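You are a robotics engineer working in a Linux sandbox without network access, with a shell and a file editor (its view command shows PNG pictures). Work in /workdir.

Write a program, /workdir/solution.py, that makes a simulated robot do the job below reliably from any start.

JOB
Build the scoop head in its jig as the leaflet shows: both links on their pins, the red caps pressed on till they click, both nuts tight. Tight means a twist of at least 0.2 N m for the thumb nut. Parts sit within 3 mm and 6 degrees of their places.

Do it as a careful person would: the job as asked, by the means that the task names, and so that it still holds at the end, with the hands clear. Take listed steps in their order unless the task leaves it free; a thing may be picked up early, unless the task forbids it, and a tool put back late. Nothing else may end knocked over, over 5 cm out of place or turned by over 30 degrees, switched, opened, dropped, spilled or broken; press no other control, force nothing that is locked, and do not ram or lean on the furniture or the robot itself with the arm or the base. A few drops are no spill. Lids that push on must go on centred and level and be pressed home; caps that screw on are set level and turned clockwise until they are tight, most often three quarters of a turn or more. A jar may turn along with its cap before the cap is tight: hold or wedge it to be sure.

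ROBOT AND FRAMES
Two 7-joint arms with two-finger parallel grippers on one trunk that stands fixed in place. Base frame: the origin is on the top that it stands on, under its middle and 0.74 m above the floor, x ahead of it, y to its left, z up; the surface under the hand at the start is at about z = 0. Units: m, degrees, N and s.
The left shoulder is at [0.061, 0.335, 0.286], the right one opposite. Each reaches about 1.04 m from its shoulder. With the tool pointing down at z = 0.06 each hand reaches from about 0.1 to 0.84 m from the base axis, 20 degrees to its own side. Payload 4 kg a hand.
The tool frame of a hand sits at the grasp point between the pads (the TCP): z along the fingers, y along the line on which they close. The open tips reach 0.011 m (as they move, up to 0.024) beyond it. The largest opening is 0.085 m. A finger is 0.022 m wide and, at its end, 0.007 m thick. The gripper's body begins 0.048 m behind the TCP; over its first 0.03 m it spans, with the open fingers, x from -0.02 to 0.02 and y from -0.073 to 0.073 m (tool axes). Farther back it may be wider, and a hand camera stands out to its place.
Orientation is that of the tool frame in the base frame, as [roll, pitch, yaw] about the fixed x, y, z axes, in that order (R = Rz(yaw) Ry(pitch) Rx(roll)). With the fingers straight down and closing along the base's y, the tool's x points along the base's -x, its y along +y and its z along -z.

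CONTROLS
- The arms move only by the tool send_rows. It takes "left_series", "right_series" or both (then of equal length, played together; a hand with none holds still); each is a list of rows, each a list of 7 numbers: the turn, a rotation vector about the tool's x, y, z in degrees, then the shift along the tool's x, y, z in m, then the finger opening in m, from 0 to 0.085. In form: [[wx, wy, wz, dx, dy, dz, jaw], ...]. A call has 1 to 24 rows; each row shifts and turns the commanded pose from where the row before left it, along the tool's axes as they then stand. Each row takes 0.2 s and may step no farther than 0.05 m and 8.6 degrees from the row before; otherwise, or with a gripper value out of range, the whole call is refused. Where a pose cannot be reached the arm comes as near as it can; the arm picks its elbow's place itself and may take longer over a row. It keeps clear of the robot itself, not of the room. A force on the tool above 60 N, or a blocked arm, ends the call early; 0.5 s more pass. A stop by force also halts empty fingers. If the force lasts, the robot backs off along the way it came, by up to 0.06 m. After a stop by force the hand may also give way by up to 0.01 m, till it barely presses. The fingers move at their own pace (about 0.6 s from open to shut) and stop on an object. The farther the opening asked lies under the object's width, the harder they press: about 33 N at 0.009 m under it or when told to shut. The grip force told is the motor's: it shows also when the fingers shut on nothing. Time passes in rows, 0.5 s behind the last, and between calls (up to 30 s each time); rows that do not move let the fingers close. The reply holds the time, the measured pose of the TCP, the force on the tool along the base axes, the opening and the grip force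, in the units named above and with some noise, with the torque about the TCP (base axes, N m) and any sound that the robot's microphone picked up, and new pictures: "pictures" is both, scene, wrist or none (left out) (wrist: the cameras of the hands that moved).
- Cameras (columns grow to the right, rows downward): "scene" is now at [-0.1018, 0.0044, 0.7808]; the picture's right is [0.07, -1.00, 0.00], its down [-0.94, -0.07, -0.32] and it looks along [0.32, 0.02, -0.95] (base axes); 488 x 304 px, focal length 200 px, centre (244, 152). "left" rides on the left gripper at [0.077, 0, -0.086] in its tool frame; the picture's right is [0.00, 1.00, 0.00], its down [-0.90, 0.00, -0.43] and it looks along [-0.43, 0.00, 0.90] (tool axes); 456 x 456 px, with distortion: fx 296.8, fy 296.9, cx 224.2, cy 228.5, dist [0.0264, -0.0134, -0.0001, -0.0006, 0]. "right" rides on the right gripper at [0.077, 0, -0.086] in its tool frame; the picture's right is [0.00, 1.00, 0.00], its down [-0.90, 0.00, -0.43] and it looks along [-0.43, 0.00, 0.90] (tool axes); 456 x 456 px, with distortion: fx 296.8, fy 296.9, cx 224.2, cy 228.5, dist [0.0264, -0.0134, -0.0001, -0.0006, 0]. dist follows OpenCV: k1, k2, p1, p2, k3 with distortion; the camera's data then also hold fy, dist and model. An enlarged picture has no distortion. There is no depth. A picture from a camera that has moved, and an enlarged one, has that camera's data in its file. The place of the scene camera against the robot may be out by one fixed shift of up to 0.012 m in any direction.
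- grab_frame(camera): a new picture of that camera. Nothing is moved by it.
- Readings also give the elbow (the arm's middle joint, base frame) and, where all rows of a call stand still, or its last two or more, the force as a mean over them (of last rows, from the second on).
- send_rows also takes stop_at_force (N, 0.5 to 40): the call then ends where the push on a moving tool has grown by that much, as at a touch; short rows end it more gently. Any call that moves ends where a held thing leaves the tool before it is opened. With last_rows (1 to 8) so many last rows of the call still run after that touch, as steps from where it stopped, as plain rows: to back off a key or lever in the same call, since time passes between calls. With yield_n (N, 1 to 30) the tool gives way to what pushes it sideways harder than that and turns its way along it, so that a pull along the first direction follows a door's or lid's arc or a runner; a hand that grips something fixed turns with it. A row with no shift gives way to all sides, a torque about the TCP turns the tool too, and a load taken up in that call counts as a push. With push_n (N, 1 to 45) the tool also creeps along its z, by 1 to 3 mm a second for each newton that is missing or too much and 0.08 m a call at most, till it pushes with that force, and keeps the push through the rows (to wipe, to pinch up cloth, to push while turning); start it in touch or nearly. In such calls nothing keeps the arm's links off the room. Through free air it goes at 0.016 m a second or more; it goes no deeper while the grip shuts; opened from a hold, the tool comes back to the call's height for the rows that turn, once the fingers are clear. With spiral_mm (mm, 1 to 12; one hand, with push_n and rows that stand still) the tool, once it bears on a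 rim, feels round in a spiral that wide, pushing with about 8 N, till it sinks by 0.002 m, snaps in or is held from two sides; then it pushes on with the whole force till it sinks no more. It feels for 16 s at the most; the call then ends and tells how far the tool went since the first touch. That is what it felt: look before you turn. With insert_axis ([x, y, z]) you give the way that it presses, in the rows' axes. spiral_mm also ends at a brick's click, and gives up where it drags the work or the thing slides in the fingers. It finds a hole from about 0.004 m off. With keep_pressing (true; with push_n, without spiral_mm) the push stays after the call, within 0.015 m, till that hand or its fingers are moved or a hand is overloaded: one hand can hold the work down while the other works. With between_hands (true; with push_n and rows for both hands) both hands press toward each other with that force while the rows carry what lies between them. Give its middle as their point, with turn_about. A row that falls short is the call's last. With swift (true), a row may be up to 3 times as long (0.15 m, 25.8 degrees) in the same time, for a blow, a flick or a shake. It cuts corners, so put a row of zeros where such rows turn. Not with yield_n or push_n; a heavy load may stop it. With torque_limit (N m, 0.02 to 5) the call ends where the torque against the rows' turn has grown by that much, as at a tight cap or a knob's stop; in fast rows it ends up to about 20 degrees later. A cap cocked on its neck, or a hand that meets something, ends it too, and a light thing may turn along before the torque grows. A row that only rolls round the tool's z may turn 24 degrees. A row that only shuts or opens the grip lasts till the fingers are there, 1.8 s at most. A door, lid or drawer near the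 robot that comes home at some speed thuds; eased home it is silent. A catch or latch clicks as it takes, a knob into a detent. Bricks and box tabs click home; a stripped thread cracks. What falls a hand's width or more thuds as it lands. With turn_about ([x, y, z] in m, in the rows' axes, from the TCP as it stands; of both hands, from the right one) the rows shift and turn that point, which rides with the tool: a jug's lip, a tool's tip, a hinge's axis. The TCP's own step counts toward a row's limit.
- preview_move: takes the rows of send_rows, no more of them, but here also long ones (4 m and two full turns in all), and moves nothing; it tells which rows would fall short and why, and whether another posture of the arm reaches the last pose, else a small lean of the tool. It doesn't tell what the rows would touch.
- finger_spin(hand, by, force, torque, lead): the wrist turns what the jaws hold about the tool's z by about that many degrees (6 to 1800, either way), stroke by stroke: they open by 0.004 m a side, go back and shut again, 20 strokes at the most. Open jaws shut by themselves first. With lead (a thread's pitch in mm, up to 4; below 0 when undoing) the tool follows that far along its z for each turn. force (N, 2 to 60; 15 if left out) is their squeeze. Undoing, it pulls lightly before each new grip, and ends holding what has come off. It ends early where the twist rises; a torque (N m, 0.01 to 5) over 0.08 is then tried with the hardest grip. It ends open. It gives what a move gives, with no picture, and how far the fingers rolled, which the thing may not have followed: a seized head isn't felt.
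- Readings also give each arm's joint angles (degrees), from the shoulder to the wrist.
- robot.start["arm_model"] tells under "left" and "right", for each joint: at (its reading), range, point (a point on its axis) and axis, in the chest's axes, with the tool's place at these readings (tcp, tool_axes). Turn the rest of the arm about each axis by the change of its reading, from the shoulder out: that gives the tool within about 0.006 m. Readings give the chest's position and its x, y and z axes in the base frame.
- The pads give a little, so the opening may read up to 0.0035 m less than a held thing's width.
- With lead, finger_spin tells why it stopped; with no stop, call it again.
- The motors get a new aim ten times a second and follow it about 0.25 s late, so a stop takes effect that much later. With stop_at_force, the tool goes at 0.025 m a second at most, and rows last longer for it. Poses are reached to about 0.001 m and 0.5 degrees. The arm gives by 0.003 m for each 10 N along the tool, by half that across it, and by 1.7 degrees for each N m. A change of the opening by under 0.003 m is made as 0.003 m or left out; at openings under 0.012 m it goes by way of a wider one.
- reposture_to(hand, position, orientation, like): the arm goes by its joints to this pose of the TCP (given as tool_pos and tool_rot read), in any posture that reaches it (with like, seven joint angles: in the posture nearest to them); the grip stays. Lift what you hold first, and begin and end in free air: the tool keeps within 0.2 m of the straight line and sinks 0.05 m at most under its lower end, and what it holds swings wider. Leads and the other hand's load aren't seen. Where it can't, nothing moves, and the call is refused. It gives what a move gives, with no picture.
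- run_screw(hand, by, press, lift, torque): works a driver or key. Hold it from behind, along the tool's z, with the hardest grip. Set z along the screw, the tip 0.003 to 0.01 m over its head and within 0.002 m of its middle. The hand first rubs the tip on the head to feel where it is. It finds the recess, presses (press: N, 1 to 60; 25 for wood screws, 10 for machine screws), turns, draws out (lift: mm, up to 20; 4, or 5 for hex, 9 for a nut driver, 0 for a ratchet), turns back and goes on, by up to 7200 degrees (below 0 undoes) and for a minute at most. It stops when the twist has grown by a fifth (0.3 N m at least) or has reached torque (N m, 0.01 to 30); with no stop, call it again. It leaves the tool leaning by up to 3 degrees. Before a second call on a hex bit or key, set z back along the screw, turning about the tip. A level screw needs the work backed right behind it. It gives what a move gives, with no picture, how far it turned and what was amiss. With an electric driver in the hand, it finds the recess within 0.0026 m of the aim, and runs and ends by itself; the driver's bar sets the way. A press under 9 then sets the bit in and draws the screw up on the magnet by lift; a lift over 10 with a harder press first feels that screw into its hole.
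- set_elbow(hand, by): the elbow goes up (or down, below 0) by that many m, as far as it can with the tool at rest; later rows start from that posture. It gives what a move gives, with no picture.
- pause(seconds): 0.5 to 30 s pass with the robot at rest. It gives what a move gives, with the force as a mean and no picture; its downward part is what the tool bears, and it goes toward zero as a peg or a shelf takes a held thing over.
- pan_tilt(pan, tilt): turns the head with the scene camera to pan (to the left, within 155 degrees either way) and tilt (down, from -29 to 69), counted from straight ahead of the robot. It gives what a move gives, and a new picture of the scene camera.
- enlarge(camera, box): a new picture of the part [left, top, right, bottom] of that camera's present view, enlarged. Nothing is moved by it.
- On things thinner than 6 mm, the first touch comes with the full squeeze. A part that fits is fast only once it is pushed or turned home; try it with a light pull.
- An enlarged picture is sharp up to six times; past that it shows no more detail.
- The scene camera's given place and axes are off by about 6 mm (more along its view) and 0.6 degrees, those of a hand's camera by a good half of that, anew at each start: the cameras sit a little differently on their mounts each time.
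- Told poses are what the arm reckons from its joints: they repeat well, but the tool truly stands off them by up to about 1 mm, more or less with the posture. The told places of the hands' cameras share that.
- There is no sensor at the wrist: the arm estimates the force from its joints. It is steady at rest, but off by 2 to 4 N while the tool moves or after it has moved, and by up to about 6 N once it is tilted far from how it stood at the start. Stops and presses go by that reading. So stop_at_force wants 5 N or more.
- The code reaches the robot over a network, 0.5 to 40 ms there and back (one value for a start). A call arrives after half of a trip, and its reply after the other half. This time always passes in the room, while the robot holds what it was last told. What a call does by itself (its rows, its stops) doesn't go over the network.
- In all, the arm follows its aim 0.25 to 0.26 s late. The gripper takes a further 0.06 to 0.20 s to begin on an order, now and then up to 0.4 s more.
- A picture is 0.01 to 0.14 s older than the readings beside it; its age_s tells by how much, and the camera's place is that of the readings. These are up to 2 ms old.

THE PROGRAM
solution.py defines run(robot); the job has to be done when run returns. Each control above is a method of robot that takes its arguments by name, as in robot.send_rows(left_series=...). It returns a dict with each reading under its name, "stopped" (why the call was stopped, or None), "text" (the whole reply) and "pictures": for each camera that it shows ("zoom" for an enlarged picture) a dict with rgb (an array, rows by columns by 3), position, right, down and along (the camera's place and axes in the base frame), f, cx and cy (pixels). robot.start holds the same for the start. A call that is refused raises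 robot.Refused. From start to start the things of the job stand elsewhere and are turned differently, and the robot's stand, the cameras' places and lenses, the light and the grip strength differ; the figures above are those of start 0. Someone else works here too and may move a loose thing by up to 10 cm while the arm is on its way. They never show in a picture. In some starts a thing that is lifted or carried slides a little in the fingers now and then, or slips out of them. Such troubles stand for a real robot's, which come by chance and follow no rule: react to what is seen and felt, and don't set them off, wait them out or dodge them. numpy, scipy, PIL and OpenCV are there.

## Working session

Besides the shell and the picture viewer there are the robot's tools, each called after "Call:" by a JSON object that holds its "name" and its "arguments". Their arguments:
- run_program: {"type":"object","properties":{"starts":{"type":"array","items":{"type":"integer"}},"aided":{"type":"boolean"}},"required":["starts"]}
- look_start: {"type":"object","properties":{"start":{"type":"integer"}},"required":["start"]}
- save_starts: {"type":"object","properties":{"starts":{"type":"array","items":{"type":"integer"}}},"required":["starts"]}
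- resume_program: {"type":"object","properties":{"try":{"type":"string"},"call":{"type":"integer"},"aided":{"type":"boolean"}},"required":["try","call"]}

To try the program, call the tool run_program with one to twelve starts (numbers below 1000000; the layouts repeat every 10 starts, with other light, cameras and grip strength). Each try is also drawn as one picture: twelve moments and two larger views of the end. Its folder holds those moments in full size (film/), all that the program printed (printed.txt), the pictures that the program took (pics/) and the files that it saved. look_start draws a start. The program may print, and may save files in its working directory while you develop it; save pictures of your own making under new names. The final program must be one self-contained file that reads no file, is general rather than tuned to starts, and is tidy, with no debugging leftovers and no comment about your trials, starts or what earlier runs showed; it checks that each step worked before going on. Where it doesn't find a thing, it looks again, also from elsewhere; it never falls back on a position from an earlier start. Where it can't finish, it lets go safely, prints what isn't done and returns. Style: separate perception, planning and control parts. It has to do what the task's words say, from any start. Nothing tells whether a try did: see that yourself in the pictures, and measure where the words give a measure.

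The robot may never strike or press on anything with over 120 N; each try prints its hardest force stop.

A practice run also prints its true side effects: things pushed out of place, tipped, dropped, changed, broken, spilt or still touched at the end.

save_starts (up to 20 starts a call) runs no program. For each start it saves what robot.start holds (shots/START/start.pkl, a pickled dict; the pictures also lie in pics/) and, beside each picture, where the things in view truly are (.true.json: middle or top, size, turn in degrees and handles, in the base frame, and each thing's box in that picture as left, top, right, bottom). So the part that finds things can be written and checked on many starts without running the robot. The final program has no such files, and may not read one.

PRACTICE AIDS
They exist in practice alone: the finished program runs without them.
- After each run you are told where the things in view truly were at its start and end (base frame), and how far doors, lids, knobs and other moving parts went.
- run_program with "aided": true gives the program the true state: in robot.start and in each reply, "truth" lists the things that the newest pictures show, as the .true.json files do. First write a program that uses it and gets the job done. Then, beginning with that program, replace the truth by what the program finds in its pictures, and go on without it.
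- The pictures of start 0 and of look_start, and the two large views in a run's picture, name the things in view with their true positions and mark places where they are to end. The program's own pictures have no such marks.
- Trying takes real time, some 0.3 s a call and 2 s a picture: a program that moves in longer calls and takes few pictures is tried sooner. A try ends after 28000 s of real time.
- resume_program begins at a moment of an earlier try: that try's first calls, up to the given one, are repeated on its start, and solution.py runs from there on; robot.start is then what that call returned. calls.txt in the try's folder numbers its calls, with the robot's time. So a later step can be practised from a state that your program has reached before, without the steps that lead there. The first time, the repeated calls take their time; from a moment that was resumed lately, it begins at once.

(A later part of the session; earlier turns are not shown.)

```bash
cd /workdir/dev; cat dry.py; cat hook.py
```

```text
"""dry run of the job's planning, with true poses in place of pictures"""
import os; os.environ['OMP_NUM_THREADS']='1'; os.environ['OPENBLAS_NUM_THREADS']='1'
from off import *
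from top import top
import sol,copy,traceback,types
def base_scenes():
    f='/workdir/dev/dry_scenes.pkl'
    if not os.path.exists(f):
        out={}
        for s in range(10):
            st,v=mosaic(10+s);sc=Scene(v);sc.update(v)
            st={k:x for k,x in st.items()}; st['pictures']={k:{**p,'rgb':np.zeros((456,1))} for k,p in st['pictures'].items()}
            out[s]=(st,sc.table.pose,sc.table.half,sc.leaflet.pose,sc.jig.pose,[(t.shape.name,t.pose) for t in sc.loose],v.pose)
        pickle.dump(out,open(f,'wb'))
    return pickle.load(open(f,'rb'))
B=base_scenes()
class TooLong(BaseException): pass
class World:
    def __init__(w,i,j,seed):
        w.rng=rng=np.random.default_rng(seed); w.start,tp,half,lp,jp,_,w.head=copy.deepcopy(B[i])
        w.table=Table(tp,half);w.leaflet=Thing(LEAFLET,lp);w.jig=Thing(JIG,jp)
        things=[Thing(SH[n],jp@inv(B[j][4])@p) for n,p in B[j][5]]
        w.things=[]
        for t in sorted(things,key=lambda t:-t.shape.radius):
            if i==j or (t.pose[2,3]<5 and w.ok(t)): w.things.append(t)
            elif t.pose[2,3]>5 and any(o.shape in(BOARD,COVER) and o.solids.distance([(*t.centre[:2],4)])[0]<0 for o in w.things): w.things.append(t)
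        for sh,n in PARTS_LIST.items():
            while sum(t.shape is sh for t in w.things)<n:
                r,a=rng.uniform(150,480),rng.uniform(0,360)
                t=Thing(sh,flat(*carry(jp@turn(2,a),(r,0,0))[:2],0,rng.uniform(0,360)))
                if w.ok(t): w.things.append(t)
        if seed>=100:
            for t in w.things:
                if not t.shape.symmetry and rng.random()<.3 and t.pose[2,3]<5: t.pose=shift(*t.pose[:2,3])@tipped(t.shape,turn(2,rng.uniform(0,360))@turn(1,180 if t.shape is NUT else 90))
        w.want=0;w.time=0;w.calls=0;w.events=[]
    def ok(w,t):
        p=carry(t.pose,t.shape.corners)*(1,1,0)+(0,0,4)
        p=np.r_[p,carry(t.pose,t.shape.marks)*(1,1,0)+(0,0,4)]
        if w.table.inset(p).min()<30: return False
        if solids_of([w.jig,w.leaflet]+[o for o in w.things if o is not t]).distance(p).min()<22: return False
        return ball_gap(np.c_[p,np.zeros(len(p))],np.r_[[(0,0,0,112),(60,330,0,77),(60,-330,0,77)]])>0
def install(w,verbose):
    def hread(s,r):
        if hasattr(s,'tool'): return
        _read(s,r)
    def send(s,steps,**o):
        for st in steps:
            s.tool=s.tool@from_step(st); w.time+=.2
            if s.model.slack(s.tool)<-6: w.events.append(f'unreachable {s.name} {desc(s.tool)} {s.model.slack(s.tool):.0f}')
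        w.time+=.6;w.calls+=1
        if w.time>1100: raise TooLong
        q=s.model.posture(s.tool)
        if q is not None: s.joints=q;s.elbow=s.model.frames(q)[0]
        ball=np.r_[s.model.limb_balls(s.tool,s.elbow)[2:],carry_balls(s.tool,s.outline)]
        g=min(ball_gap(ball,s.rig.other(s).body),ball_gap(ball,MAST),(w.leaflet.solids.distance(ball[:,:3])-ball[:,3]).min())
        if g<0: w.events.append(f'collision {s.name} {desc(s.tool)} {g:.0f}')
        if s.opening==0 and (w.want or getattr(s,'got',None)):
            if not getattr(s,'got',None):
                t=min((t for t in w.things if t.shape.grip),key=lambda t:t.solids.distance([carry(s.tool,(0,0,22))])[0])
                s.got=(t,inv(s.tool)@t.pose);w.things.remove(t);s.width=w.want
        else:
            if getattr(s,'got',None):
                t,rel=s.got;s.got=None;t.pose=s.tool@rel
                if carry(t.pose,t.shape.corners)[:,2].min()<12: t.pose=tipped(t.shape,t.pose) if lean_of(t.pose)>8 else flat(*t.pose[:2,3],0,yaw_of(t.pose))
                if t.centre[2]<35 and w.jig.solids.distance([t.centre*(1,1,0)+(0,0,5)])[0]>0: w.things.append(t)
            s.width=s.opening
        return {'stopped':None}
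    def fview(eye,pose,balls,test):
        v=types.SimpleNamespace(eye=eye,pose=pose,blank_out=lambda *a:None)
        v.shows=lambda P:test(P)&~balls_hide(balls,eye,P)&~w.leaflet.solids.hide(eye,P); return v
    def picture(s,target=None,half=0):
        cam=s.tool@s.mount
        def test(P):
            x=carry(inv(cam),P);return (abs(x[:,:2]).max(1)<.76*x[:,2])&(x[:,2]<600)
        return fview(cam[:3,3],cam,np.r_[MAST,s.model.column,s.rig.other(s).body,carry_balls(s.tool,finger_balls(s.width))],test)
    def overview(s): return fview(w.head[:3,3],w.head,np.concatenate([MAST[:-3][MAST[:-3,2]<700]]+[h.body for h in s.hands]),lambda P:np.ones(len(P),bool))
    def sinit(s,v):
        s.table,s.leaflet,s.jig,s.loose,s.fitted,s.decoys=w.table,w.leaflet,Thing(JIG,w.jig.pose.copy()),[],{},[]
        s.cells=s.table.grid(20);s.seen,s.bare=np.zeros((2,len(s.cells)),bool)
    def update(s,v):
        vis=lambda t:v.shows(carry(t.pose,t.shape.marks)).mean()
        found=[Thing(t.shape,t.pose.copy()) for t in w.things if vis(t)>.6]
        s.loose=[t for t in s.loose if vis(t)<.95 and not any(f.shape is t.shape and math.dist(f.centre,t.centre)<25+t.shape.radius/2 for f in found)]+found
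        placed=[p.shape for p in s.fitted.values()]
        for sh,n in {**PARTS_LIST,BOARD:2}.items():
            for st in s.of_kind(sh)[::-1][n-placed.count(sh):]: s.loose.remove(st)
        shown=v.shows(s.cells);s.seen|=shown&np.all([v.shows(s.cells+(*d,10)) for d in circle(0,0,22,4)],0)
        s.bare[shown]=solids_of(w.things+[w.jig,w.leaflet]).distance(s.cells[shown]+(0,0,3))>9
    def look_at_part(s,hand,plan):
        if w.rng.random()<w.pmove:
            t=min(w.things,key=lambda t:math.dist(t.centre,plan.part.centre));old=t.pose
            if t.pose[2,3]<5 and not (t.shape is COVER and any(3<o.pose[2,3]<12 for o in w.things)):
                t.pose=shift(*w.rng.uniform(-70,70,2))@old@turn(2,w.rng.uniform(-20,20))
                if not w.ok(t): t.pose=old
        return _lap(s,hand,plan)
    H=sol.Hand;H.read=hread;H.send=send;H.picture=picture;H.tidy_posture=lambda s,r:True
    H.spin=lambda s,t:(s.release(12),t)[1]
    sol.Rig.overview=overview;sol.Rig.heard_click=lambda s:True
    sol.Scene.__init__=sinit;sol.Scene.update=update
    sol.fit_edges=lambda v,sh,g,*a:Fit(g,np.eye(6),1.0)
    def fl(v,p,o):
        t=min((t for t in w.things if t.shape is p.shape),key=lambda t:math.dist(t.centre,p.centre),default=None)
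        return Fit(t.pose.copy(),np.eye(6),1.0) if t and math.dist(t.centre,p.centre)<12 else Fit(p.pose,np.eye(6),0)
    sol.fit_loose=fl
    def take(s,shape,hold,grasp):
        w.want=hold.width-1
        try: _take(s,shape,hold,grasp)
        finally: w.want=0
    H.take=take
    sol.search_colours=lambda *a:w.jig.pose;sol.colour_match=lambda *a:(1,1);sol.calibrate=lambda m,s:(m,w.jig.pose.copy())
    H.lower=lambda s,by,f,stride=5:(s.line(raised(s.tool,-by),stride),False)[1]
    sol.Worker.look_at_part=look_at_part
    def choose(s,*a,**k):
        r=_choose(s,*a,**k);h,p=r
        if verbose: print(f'   {w.time:.0f}s choose {h.name} {p.part.shape.name} {desc(p.part.pose)} grasp {desc(p.grasp)} merit {p.merit:.0f} direct {p.direct}')
        w.staged+=.5*(not p.direct);w.narrow+=s.margin<10;return r
    sol.Worker.choose=choose
    for n in ('verify',):
        if hasattr(sol.Job,n): setattr(sol.Job,n,lambda *a:True)
_take=sol.Hand.take;_read=sol.Hand.read;_lap=sol.Worker.look_at_part;_choose=sol.Worker.choose
_do=sol.Job.do
def do(s,step):
    try: return _do(s,step)
    except (Trouble,GiveUp): raise
    except Exception: sol.print(traceback.format_exc()[-700:]); raise
sol.Job.do=do
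def dry(i,j,seed=0,verbose=False,pmove=.2):
    w=World(i,j,seed);w.pmove=pmove;w.staged=w.narrow=0;install(w,verbose);out=[]
    sol.print=lambda *a:(out.append(' '.join(map(str,a))),verbose and print('>>',*a))
    t=time.process_time();job=sol.Job(types.SimpleNamespace(start=w.start))
    try: job.run()
    except TooLong: out.append('Stopped: too long at '+str(len(job.scene.fitted)))
    except Exception: out.append(traceback.format_exc()[-600:])
    ok=out[-1].startswith('The scoop')
    msgs=[m for k,m in enumerate(out[:-1]) if 'not where' not in m and m not in out[:k]]
    print(i,j,seed,'OK ' if ok else 'FAIL',f'sim {w.time:.0f} cpu {time.process_time()-t:.0f} staged {w.staged} narrow {w.narrow}',msgs[:4] or '',w.events[:2] or '','' if ok else [m for m in out if m.startswith(('Stopped','Traceback'))][0][-400:].split('Not done')[0],flush=True)
    return w,job,ok
def _d(a): return dry(*a)[2]
if __name__=='__main__':
    from multiprocessing import Pool
    a=sys.argv[1:]
    if a[0]=='same': L=[(i,i,int(a[1])) for i in range(10)]
    elif a[0]=='mix':
        r=np.random.default_rng(int(a[1]));L=[(k%10,int(r.integers(10)),int(a[1])) for k in range(int(a[2]))]
    else:
        w,job,ok=dry(*map(int,a),verbose=True)
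        sheet([top(job.scene,[(h.model,h.tool) for h in job.rig.hands],k=.55,extra=w.things)],c=1);sys.exit()
    with Pool(2) as p: R=p.map(_d,L,1)
    print(sum(R),'of',len(R))
# ---------------- dev hook ----------------
import pickle, os, time, traceback, json, io, functools
np.set_printoptions(precision=2,suppress=True,linewidth=220,legacy='1.25')
CFG=json.load(open('/workdir/dev/cfg.json'))
_G=globals(); _T0=time.time(); _LOG=open('log.txt','w'); _N=[0]; _LAST={}; _SHOTS=[]
def log(*a): print(f'[{_N[0]} {time.time()-_T0:.0f}s t={_LAST.get("time",0):.0f}]',*a,file=_LOG,flush=True)
class Proxy:
    def __init__(s,r): s.__dict__['r']=r
    def __getattr__(s,n):
        f=getattr(s.r,n)
        if n in('start','Refused'): return f
        def g(**k):
            _N[0]+=1
            try: r=f(**k)
            except Exception as e:
                log('  REFUSED',n,e); raise
            if 'time' in r: _LAST.update(r)
            if n not in('enlarge','grab_frame'):
                h='left' if 'left_series' in k or k.get('hand')=='left' else 'right'
                o={a:b for a,b in k.items() if a not in('left_series','right_series','hand','position','orientation','like')}
                rows=k.get(h+'_series')
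                extra=[l for l in r['text'].split('\n') if l.strip() and not l.startswith(('time','left_','right_','chest','head pan'))]
                log('  .',n,h[0],len(rows) if rows else '',o or '',np.array(r[h+'_tool_pos'])*1000,np.array(r[h+'_tool_rot']),'w',round(r[h+'_width']*1000,1),'F',np.array(r[h+'_force']),'|',' '.join(extra)[:400])
            return r
        return g
_SH={s.name:s for s in [JIG,BOARD,LEAFLET,*PARTS_LIST]}
class _P(pickle.Pickler):
    def persistent_id(s,o):
        if isinstance(o,Shape): return ('shape',o.name)
        if isinstance(o,Proxy): return ('robot','')
        if isinstance(o,type) and _G.get(o.__name__) is o and o.__module__==Job.__module__: return ('cls',o.__name__)
def _load(path,robot):
    class U(pickle.Unpickler):
        def persistent_load(s,p): return _SH[p[1]] if p[0]=='shape' else robot if p[0]=='robot' else _G[p[1]]
    return U(open(path,'rb')).load()
def save(name,obj): 
    os.makedirs('st',exist_ok=True); _P(open(f'st/{_N[0]:04d}_{name.replace(" ","_")}.pkl','wb')).dump(obj)
def desc(p): return f'({p[0,3]:.1f},{p[1,3]:.1f},{p[2,3]:.1f} yaw {yaw_of(p):.1f} lean {lean_of(p):.1f})'
def overlay(v,things,name):
    k=1.5 if len(v.rgb)<600 else 1
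    im=cv2.resize(v.rgb,None,fx=k,fy=k,interpolation=cv2.INTER_CUBIC);im=(255*(im/255.)**.7).astype(np.uint8)
    for t in things:
        eye=carry(inv(t.pose),v.eye);e=t.shape.edges_from(eye);e=e[~t.shape.solids.grown(-.15).hide(eye,e[:,:3])]
        P=carry(t.pose,e[:,:3]);P=P[~balls_hide(v.robot_balls,v.eye,P)]
        for u in v.project(P):
            if abs(u).max()<4000: cv2.circle(im,(int(((u[0]+.5)*k-.5)*16),int(((u[1]+.5)*k-.5)*16)),16,(255,0,255),-1,cv2.LINE_AA,4)
    os.makedirs('ov',exist_ok=True); cv2.imwrite(f'ov/{v.n:04d}_{name.replace(" ","_")}.png',im[...,::-1])
_vinit=View.__init__
def _vi(s,*a):
    _vinit(s,*a); s.n=_N[0]
    if CFG.get('views',1): save('view',dict(s.__dict__))
View.__init__=_vi
_fit=fit_edges; _QUIET=[0]
def fit_edges(views,shape,guess,prior,reach,others=Solids()):
    f=_fit(views,shape,guess,prior,reach,others)
    if not _QUIET[0]:
        log('    fit',shape.name,[v.n for v in views],desc(f.pose),'d',to_step(inv(guess)@f.pose),'sup',round(f.support,2))
        for v in views[-1:]: overlay(v,[Thing(shape,f.pose)],shape.name)
        if CFG.get('views',1): save('fit_'+shape.name,([v.n for v in views],shape,guess,prior,reach,others.pieces,f.pose))
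    return f
_upd=Scene.update
def _u(s,v):
    _QUIET[0]+=1; t=time.time(); _upd(s,v); _QUIET[0]-=1
    log('  update',round(time.time()-t,1),'s','; '.join(f'{t.shape.name} {t.centre[0]:.0f},{t.centre[1]:.0f},{t.pose[2,3]:.0f}' for t in s.loose)); overlay(v,s.loose+s.assembly(),'scene')
Scene.update=_u
def trace(cls,name,show=lambda r:''):
    f=getattr(cls,name)
    @functools.wraps(f)
    def g(s,*a,**k):
        t=time.time(); log(name,*[getattr(x,'name',None) or (desc(x) if isinstance(x,np.ndarray) and x.shape==(4,4) else '') for x in a])
        try: r=f(s,*a,**k)
        except (Trouble,GiveUp) as e:
            if not getattr(e,'logged',0): log('  !!',type(e).__name__,e); e.logged=1
            raise
        x=show(r)
        if x: log(f'  {name} ->',x,f'{time.time()-t:.1f}s')
        return r
    setattr(cls,name,g)
def dplan(r):
    h,p=r; return f'{h.name} {p.part.shape.name} at {desc(p.part.pose)} grasp {desc(p.grasp)} open {p.opening} merit {p.merit:.0f} direct {p.direct} goal {desc(p.goal)}'
for n in CFG.get('trace',[]):
    if hasattr(Job,n): trace(Job,n,dplan if n=='choose' else lambda r:str(r) if isinstance(r,(bool,float,np.floating)) else '')
_cal=calibrate
def calibrate(m,s):
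    r=_cal(m,s); log('  calib',*([to_step(inv(m)@r[0]),desc(r[1]),[to_step(inv(r[1])@t@r[0]@inv(t@m)@f.pose) for t,f in s]] if r else ['FAILED'])); return r
def quiet(name,show):
    f=_G[name]
    def g(*a,**k):
        _QUIET[0]+=1
        try: r=f(*a,**k)
        finally: _QUIET[0]-=1
        if not _QUIET[0]:
            views,shape,guess=show(*a)
            log('    '+name,shape.name,[v.n for v in views],desc(r.pose),'d',to_step(inv(guess)@r.pose),'sup',round(r.support,2)); overlay(views[0],[Thing(shape,r.pose)],shape.name)
            if CFG.get('views',1): save(name+'_'+shape.name,([v.n for v in views],shape,guess,r.pose))
        return r
    _G[name]=g
quiet('fit_loose',lambda vs,p,o:(vs,p.shape,p.pose))
quiet('fit_held',lambda v,h,t:([v],h.shape,t@h.pose))
quiet('best_fit',lambda vs,sh,gs,*a:(vs,sh,gs[0]))
_do=Job.do
class Halt(BaseException): pass
def _d(s,step):
    save('job_'+step.name,s); log('=== STEP',step.name)
    if step.name==CFG.get('stop'): raise Halt
    try: return _do(s,step)
    except (Trouble,GiveUp) as e:
        if not getattr(e,'logged',0): log('  !!',type(e).__name__,e)
        raise
    except Exception:
        log('  !! CRASH',traceback.format_exc()); raise
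Job.do=_d
_fin=Job.put_in
def _f(s,hand,step,seat):
    save('held_'+step.name,(s,hand,step.name,seat))
    if step.name==CFG.get('hold'): raise Halt
    return _fin(s,hand,step,seat)
Job.put_in=_f
_tidy=Hand.tidy_posture
def _t(s,room):
    p=s.model.posture(s.tool)
    if 0: log('    drift',np.round(s.joints-p),'q',np.round(s.joints),'elbow',round(math.dist(s.elbow,s.model.frames(p)[0])))
    return _tidy(s,room)
Hand.tidy_posture=_t
def run(robot):
    robot=Proxy(robot)
    try:
        if CFG.get('resume'):
            _N[0]=int(os.path.basename(CFG['resume'])[:4]); job=_load(CFG['resume'],robot)
            if isinstance(job,tuple):
                job,hand,name,seat=job; step=[x for x in leaflet_steps() if x.name==name][0]
                _G.update(hand=hand,step=step,seat=seat)
                if not CFG.get('exec'):
                    try: job.put_in(hand,step,seat)
                    except Trouble: job.recover()
        else: job=Job(robot)
        if CFG.get('exec'): exec(open(CFG['exec']).read(),{**_G,'job':job,'robot':robot})
        else: job.run()
    except Halt: print('halt')
    except Exception:
        log(traceback.format_exc()); print(traceback.format_exc()[-500:])
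    print('calls',_N[0],'real',round(time.time()-_T0),'sim',_LAST.get('time'))
```

```bash
cd /workdir/dev; cat off.py drops.py t_sus.py ed.py cfg.py; ls /workdir /workdir/runs* | head -80
```

```text
"""offline helpers"""
import pickle,sys,time,numpy as np,cv2
sys.path.insert(0,'/workdir/dev')
from sol import *
np.set_printoptions(precision=1,suppress=True,linewidth=200,legacy='1.25')
def tool_of(r,h):
    T=shift(*np.array(r[h+'_tool_pos'])*1000);T[:3,:3]=Rotation.from_euler('xyz',r[h+'_tool_rot'],degrees=True).as_matrix();return T
def cam_of(p):
    T=shift(*np.array(p['position'])*1000);U,_,V=np.linalg.svd(np.array([p['right'],p['down'],p['along']]).T);T[:3,:3]=U@V;return T
ARMS={h:ArmModel(h,(60,y,286)) for h,y in(('left',330),('right',-330))}
def robot_balls(st):
    b=[MAST]
    for h,a in ARMS.items():
        T=tool_of(st,h);b+=[a.column,a.limb_balls(T,np.array(st[h+'_elbow'])*1000),carry_balls(T,hand_balls(st[h+'_width']*1000))]
    return np.concatenate(b)
def mosaic(s):
    st,t=pickle.load(open(f'/workdir/runs/011_start{s}/tiles.pkl','rb'))
    im=np.vstack([np.hstack([z['rgb'] for z in t[4*r:4*r+4]]) for r in range(4)])
    return st,View(im,cam_of(t[0]),t[0]['f'],(t[0]['cx']-.5,t[0]['cy']-.5),table_colour(im),robot_balls(st)+(0,0,0,8))
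PAL=[(BLUE,(60,90,140)),(NEUTRAL,(130,130,130)),(WOOD,(170,130,80)),(PALE,(230,230,230)),(DARK,(20,20,20)),(GREEN,(0,200,0)),(ORANGE,(255,120,0)),(RED,(255,0,0)),(YELLOW,(255,255,0)),(BLOCKED,(90,0,90))]
def flagpic(v):
    o=np.zeros(v.rgb.shape,np.uint8);o[:]=(0,255,255)
    for f,c in PAL:o[v.flags&f>0]=c
    return o
def draw(v,things,im=None,k=1,col=(255,0,255),label=True):
    if im is None:
        im=cv2.resize(v.rgb,None,fx=k,fy=k,interpolation=cv2.INTER_CUBIC);im=(255*(im/255.)**.7).astype(np.uint8)
    for t in things:
        eye=carry(inv(t.pose),v.eye);e=t.shape.edges_from(eye);e=e[~t.shape.solids.grown(-.15).hide(eye,e[:,:3])]
        for u in v.project(carry(t.pose,e[:,:3])):
            if abs(u).max()<4000: cv2.circle(im,(int(((u[0]+.5)*k-.5)*16),int(((u[1]+.5)*k-.5)*16)),16,col,-1,cv2.LINE_AA,4)
        u=v.project(t.centre)*k
        if label and abs(u).max()<4000: cv2.putText(im,t.shape.name,(int(u[0])+12,int(u[1])-12),0,.5,(255,255,0),1)
    return im
def sheet(ims,out='/workdir/pics/a.png',c=2,w=None):
    ims=[cv2.resize(i,(w,int(w*i.shape[0]/i.shape[1])),interpolation=cv2.INTER_AREA) if w else i for i in ims]
    H=max(i.shape[0] for i in ims);W=max(i.shape[1] for i in ims)
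    ims=[np.pad(i,((0,H-i.shape[0]),(0,W-i.shape[1]),(0,0))) for i in ims]
    while len(ims)%c: ims.append(ims[0]*0)
    cv2.imwrite(out,np.vstack([np.hstack(ims[i:i+c]) for i in range(0,len(ims),c)])[...,::-1])
import sol,glob,os
SH={s.name:s for s in [JIG,BOARD,LEAFLET,*PARTS_LIST]}
def load(path):
    class U(pickle.Unpickler):
        def persistent_load(s,p): return SH[p[1]] if p[0]=='shape' else None if p[0]=='robot' else getattr(sol,p[1])
    return U(open(path,'rb')).load()
def rundir(r): return sorted(glob.glob(f'/workdir/runs/{r}*'))[0]
def view(r,n):
    d=load(f'{rundir(r)}/st/{n:04d}_view.pkl');return View(d['rgb'],d['pose'],d['focal'],d['centre'],d['table'],d['robot_balls'])
def desc(p): return f'({p[0,3]:.1f},{p[1,3]:.1f},{p[2,3]:.1f} yaw {yaw_of(p):.1f} lean {lean_of(p):.1f})'
def crop(v,p,half,size=400,gamma=.7):
    p=np.array(p,float);u=v.project(p);s=v.scale(p)*half;k=size/2/s
    im=cv2.warpAffine(v.rgb,np.array([[k,0,size/2-u[0]*k],[0,k,size/2-u[1]*k]]),(size,size),flags=cv2.INTER_CUBIC)
    return (255*(im/255.)**gamma).astype(np.uint8)
def views_of(r): return [int(os.path.basename(f)[:4]) for f in sorted(glob.glob(rundir(r)+'/st/*_view.pkl'))]
def seen_in(r,p,first=0,last=9999,least=0):
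    out=[]
    for n in views_of(r):
        if first<=n<=last:
            v=view(r,n);p=np.array(p,float)
            if v.contains(v.project(p),15) and v.scale(p)>least and not balls_hide(v.robot_balls,v.eye,p[None])[0]: out.append((n,v))
    return out
def tag(im,t): return cv2.putText(np.ascontiguousarray(im),str(t),(4,16),0,.55,(0,255,0),1)
from off import *
def cases():
    out=[]
    for f in sorted(glob.glob('/workdir/runs/027_*/st/*_drop.pkl')):
        r=f.split('/')[3]; shape,t,ns,jig,loose=load(f)
        out.append(dict(r=r,shape=shape,t=t,ns=ns,jig=jig,loose=loose,c=np.array(t['centre'])*1000))
    return out
if __name__=='__main__':
    ims=[]
    for i,c in enumerate(cases()):
        print(i,c['r'],c['shape'],c['c'],c['t']['tilt'],c['t']['foot_top_z'],len(c['ns']))
        if c['ns']: ims.append(tag(crop(view(c['r'],c['ns'][0][0]),c['c'],c['shape'].radius+22,200),f"{i} {c['shape']}"))
    sheet(ims,c=8)
import os; os.environ['OMP_NUM_THREADS']='1'; os.environ['OPENBLAS_NUM_THREADS']='1'
from drops import *
C=cases()
def one(i):
    c=C[i]; sh=c['shape']
    sh={1:JAWS[1],8:JAWS[-1]}.get(i,sh)
    st,ov=mosaic(int(c['r'][-2:])); sc=Scene(ov); sc.jig=Thing(JIG,c['jig'])
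    out=[]
    for w,n in c['ns'][:2]:
        v=view(c['r'],w); t=time.process_time(); sc.loose=[Thing(s,p) for s,p in c['loose'] if math.dist(Thing(s,p).centre,c['c'])>40]
        sc.suspects(v,sh)
        out.append(' '.join(f'{"*" if math.dist(x.centre[:2],c["c"][:2])<15+sh.radius/3 else ""}{s:.2f}' +(f'({math.dist(x.centre,c["c"]):.0f})' if math.dist(x.centre[:2],c["c"][:2])<15+sh.radius/3 else '') for s,x in sorted(sc.debug,key=lambda x:-x[0]))+f' t{time.process_time()-t:.0f}')
    print(i,sh,' | '.join(out),flush=True)
if __name__=='__main__':
    from multiprocessing import Pool
    with Pool(2) as p: p.map(one,range(len(C)),1)
def sub(f,a,b):
    f='/workdir/src/'+[x for x in __import__('os').listdir('/workdir/src') if x.startswith(f)][0]
    s=open(f).read(); assert s.count(a)==1,(f,a,s.count(a)); open(f,'w').write(s.replace(a,b))
def cut(f,a,b,new):
    f='/workdir/src/'+[x for x in __import__('os').listdir('/workdir/src') if x.startswith(f)][0]
    s=open(f).read(); assert s.count(a)==1,(f,a,s.count(a)); i=s.index(a); j=s.index(b,i+1) if b else len(s); open(f,'w').write(s[:i]+new+s[j:])
import json,sys,subprocess
c=dict(trace='calibrate search look_at_part look_at_load choose pick put_down aim slide_on insert make_way lay_aside press seen_in_place stand_back'.split())
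for a in sys.argv[1:]:
    k,v=a.split('=');c[k]=int(v) if v.isdigit() else v
json.dump(c,open('/workdir/dev/cfg.json','w'))
subprocess.run(['python3','/workdir/dev/build.py','hook'])
/workdir:
dev
pics
runs
shots
solution.py
src
start0

/workdir/runs:
002_start1
003_start0
004_start0
005_start0
006_start0
007_start0
008_start0
009_start0
011_start10
011_start11
011_start12
011_start13
011_start14
011_start15
011_start16
011_start17
011_start18
011_start19
012_start0
013_start0
014_start0
015_start0
016_start0
017_start0
018_start0
019_start0
020_start0
021_start0
022_start0
023_start20
023_start21
023_start22
023_start23
024_start31
024_start32
024_start33
024_start34
024_start35
024_start36
024_start37
024_start38
024_start39
025_start40
025_start41
025_start42
025_start43
025_start44
025_start45
025_start46
025_start47
025_start48
025_start49
026_start10
026_start13
026_start15
026_start16
026_start18
027_start10
027_start13
027_start15
027_start16
027_start18
```

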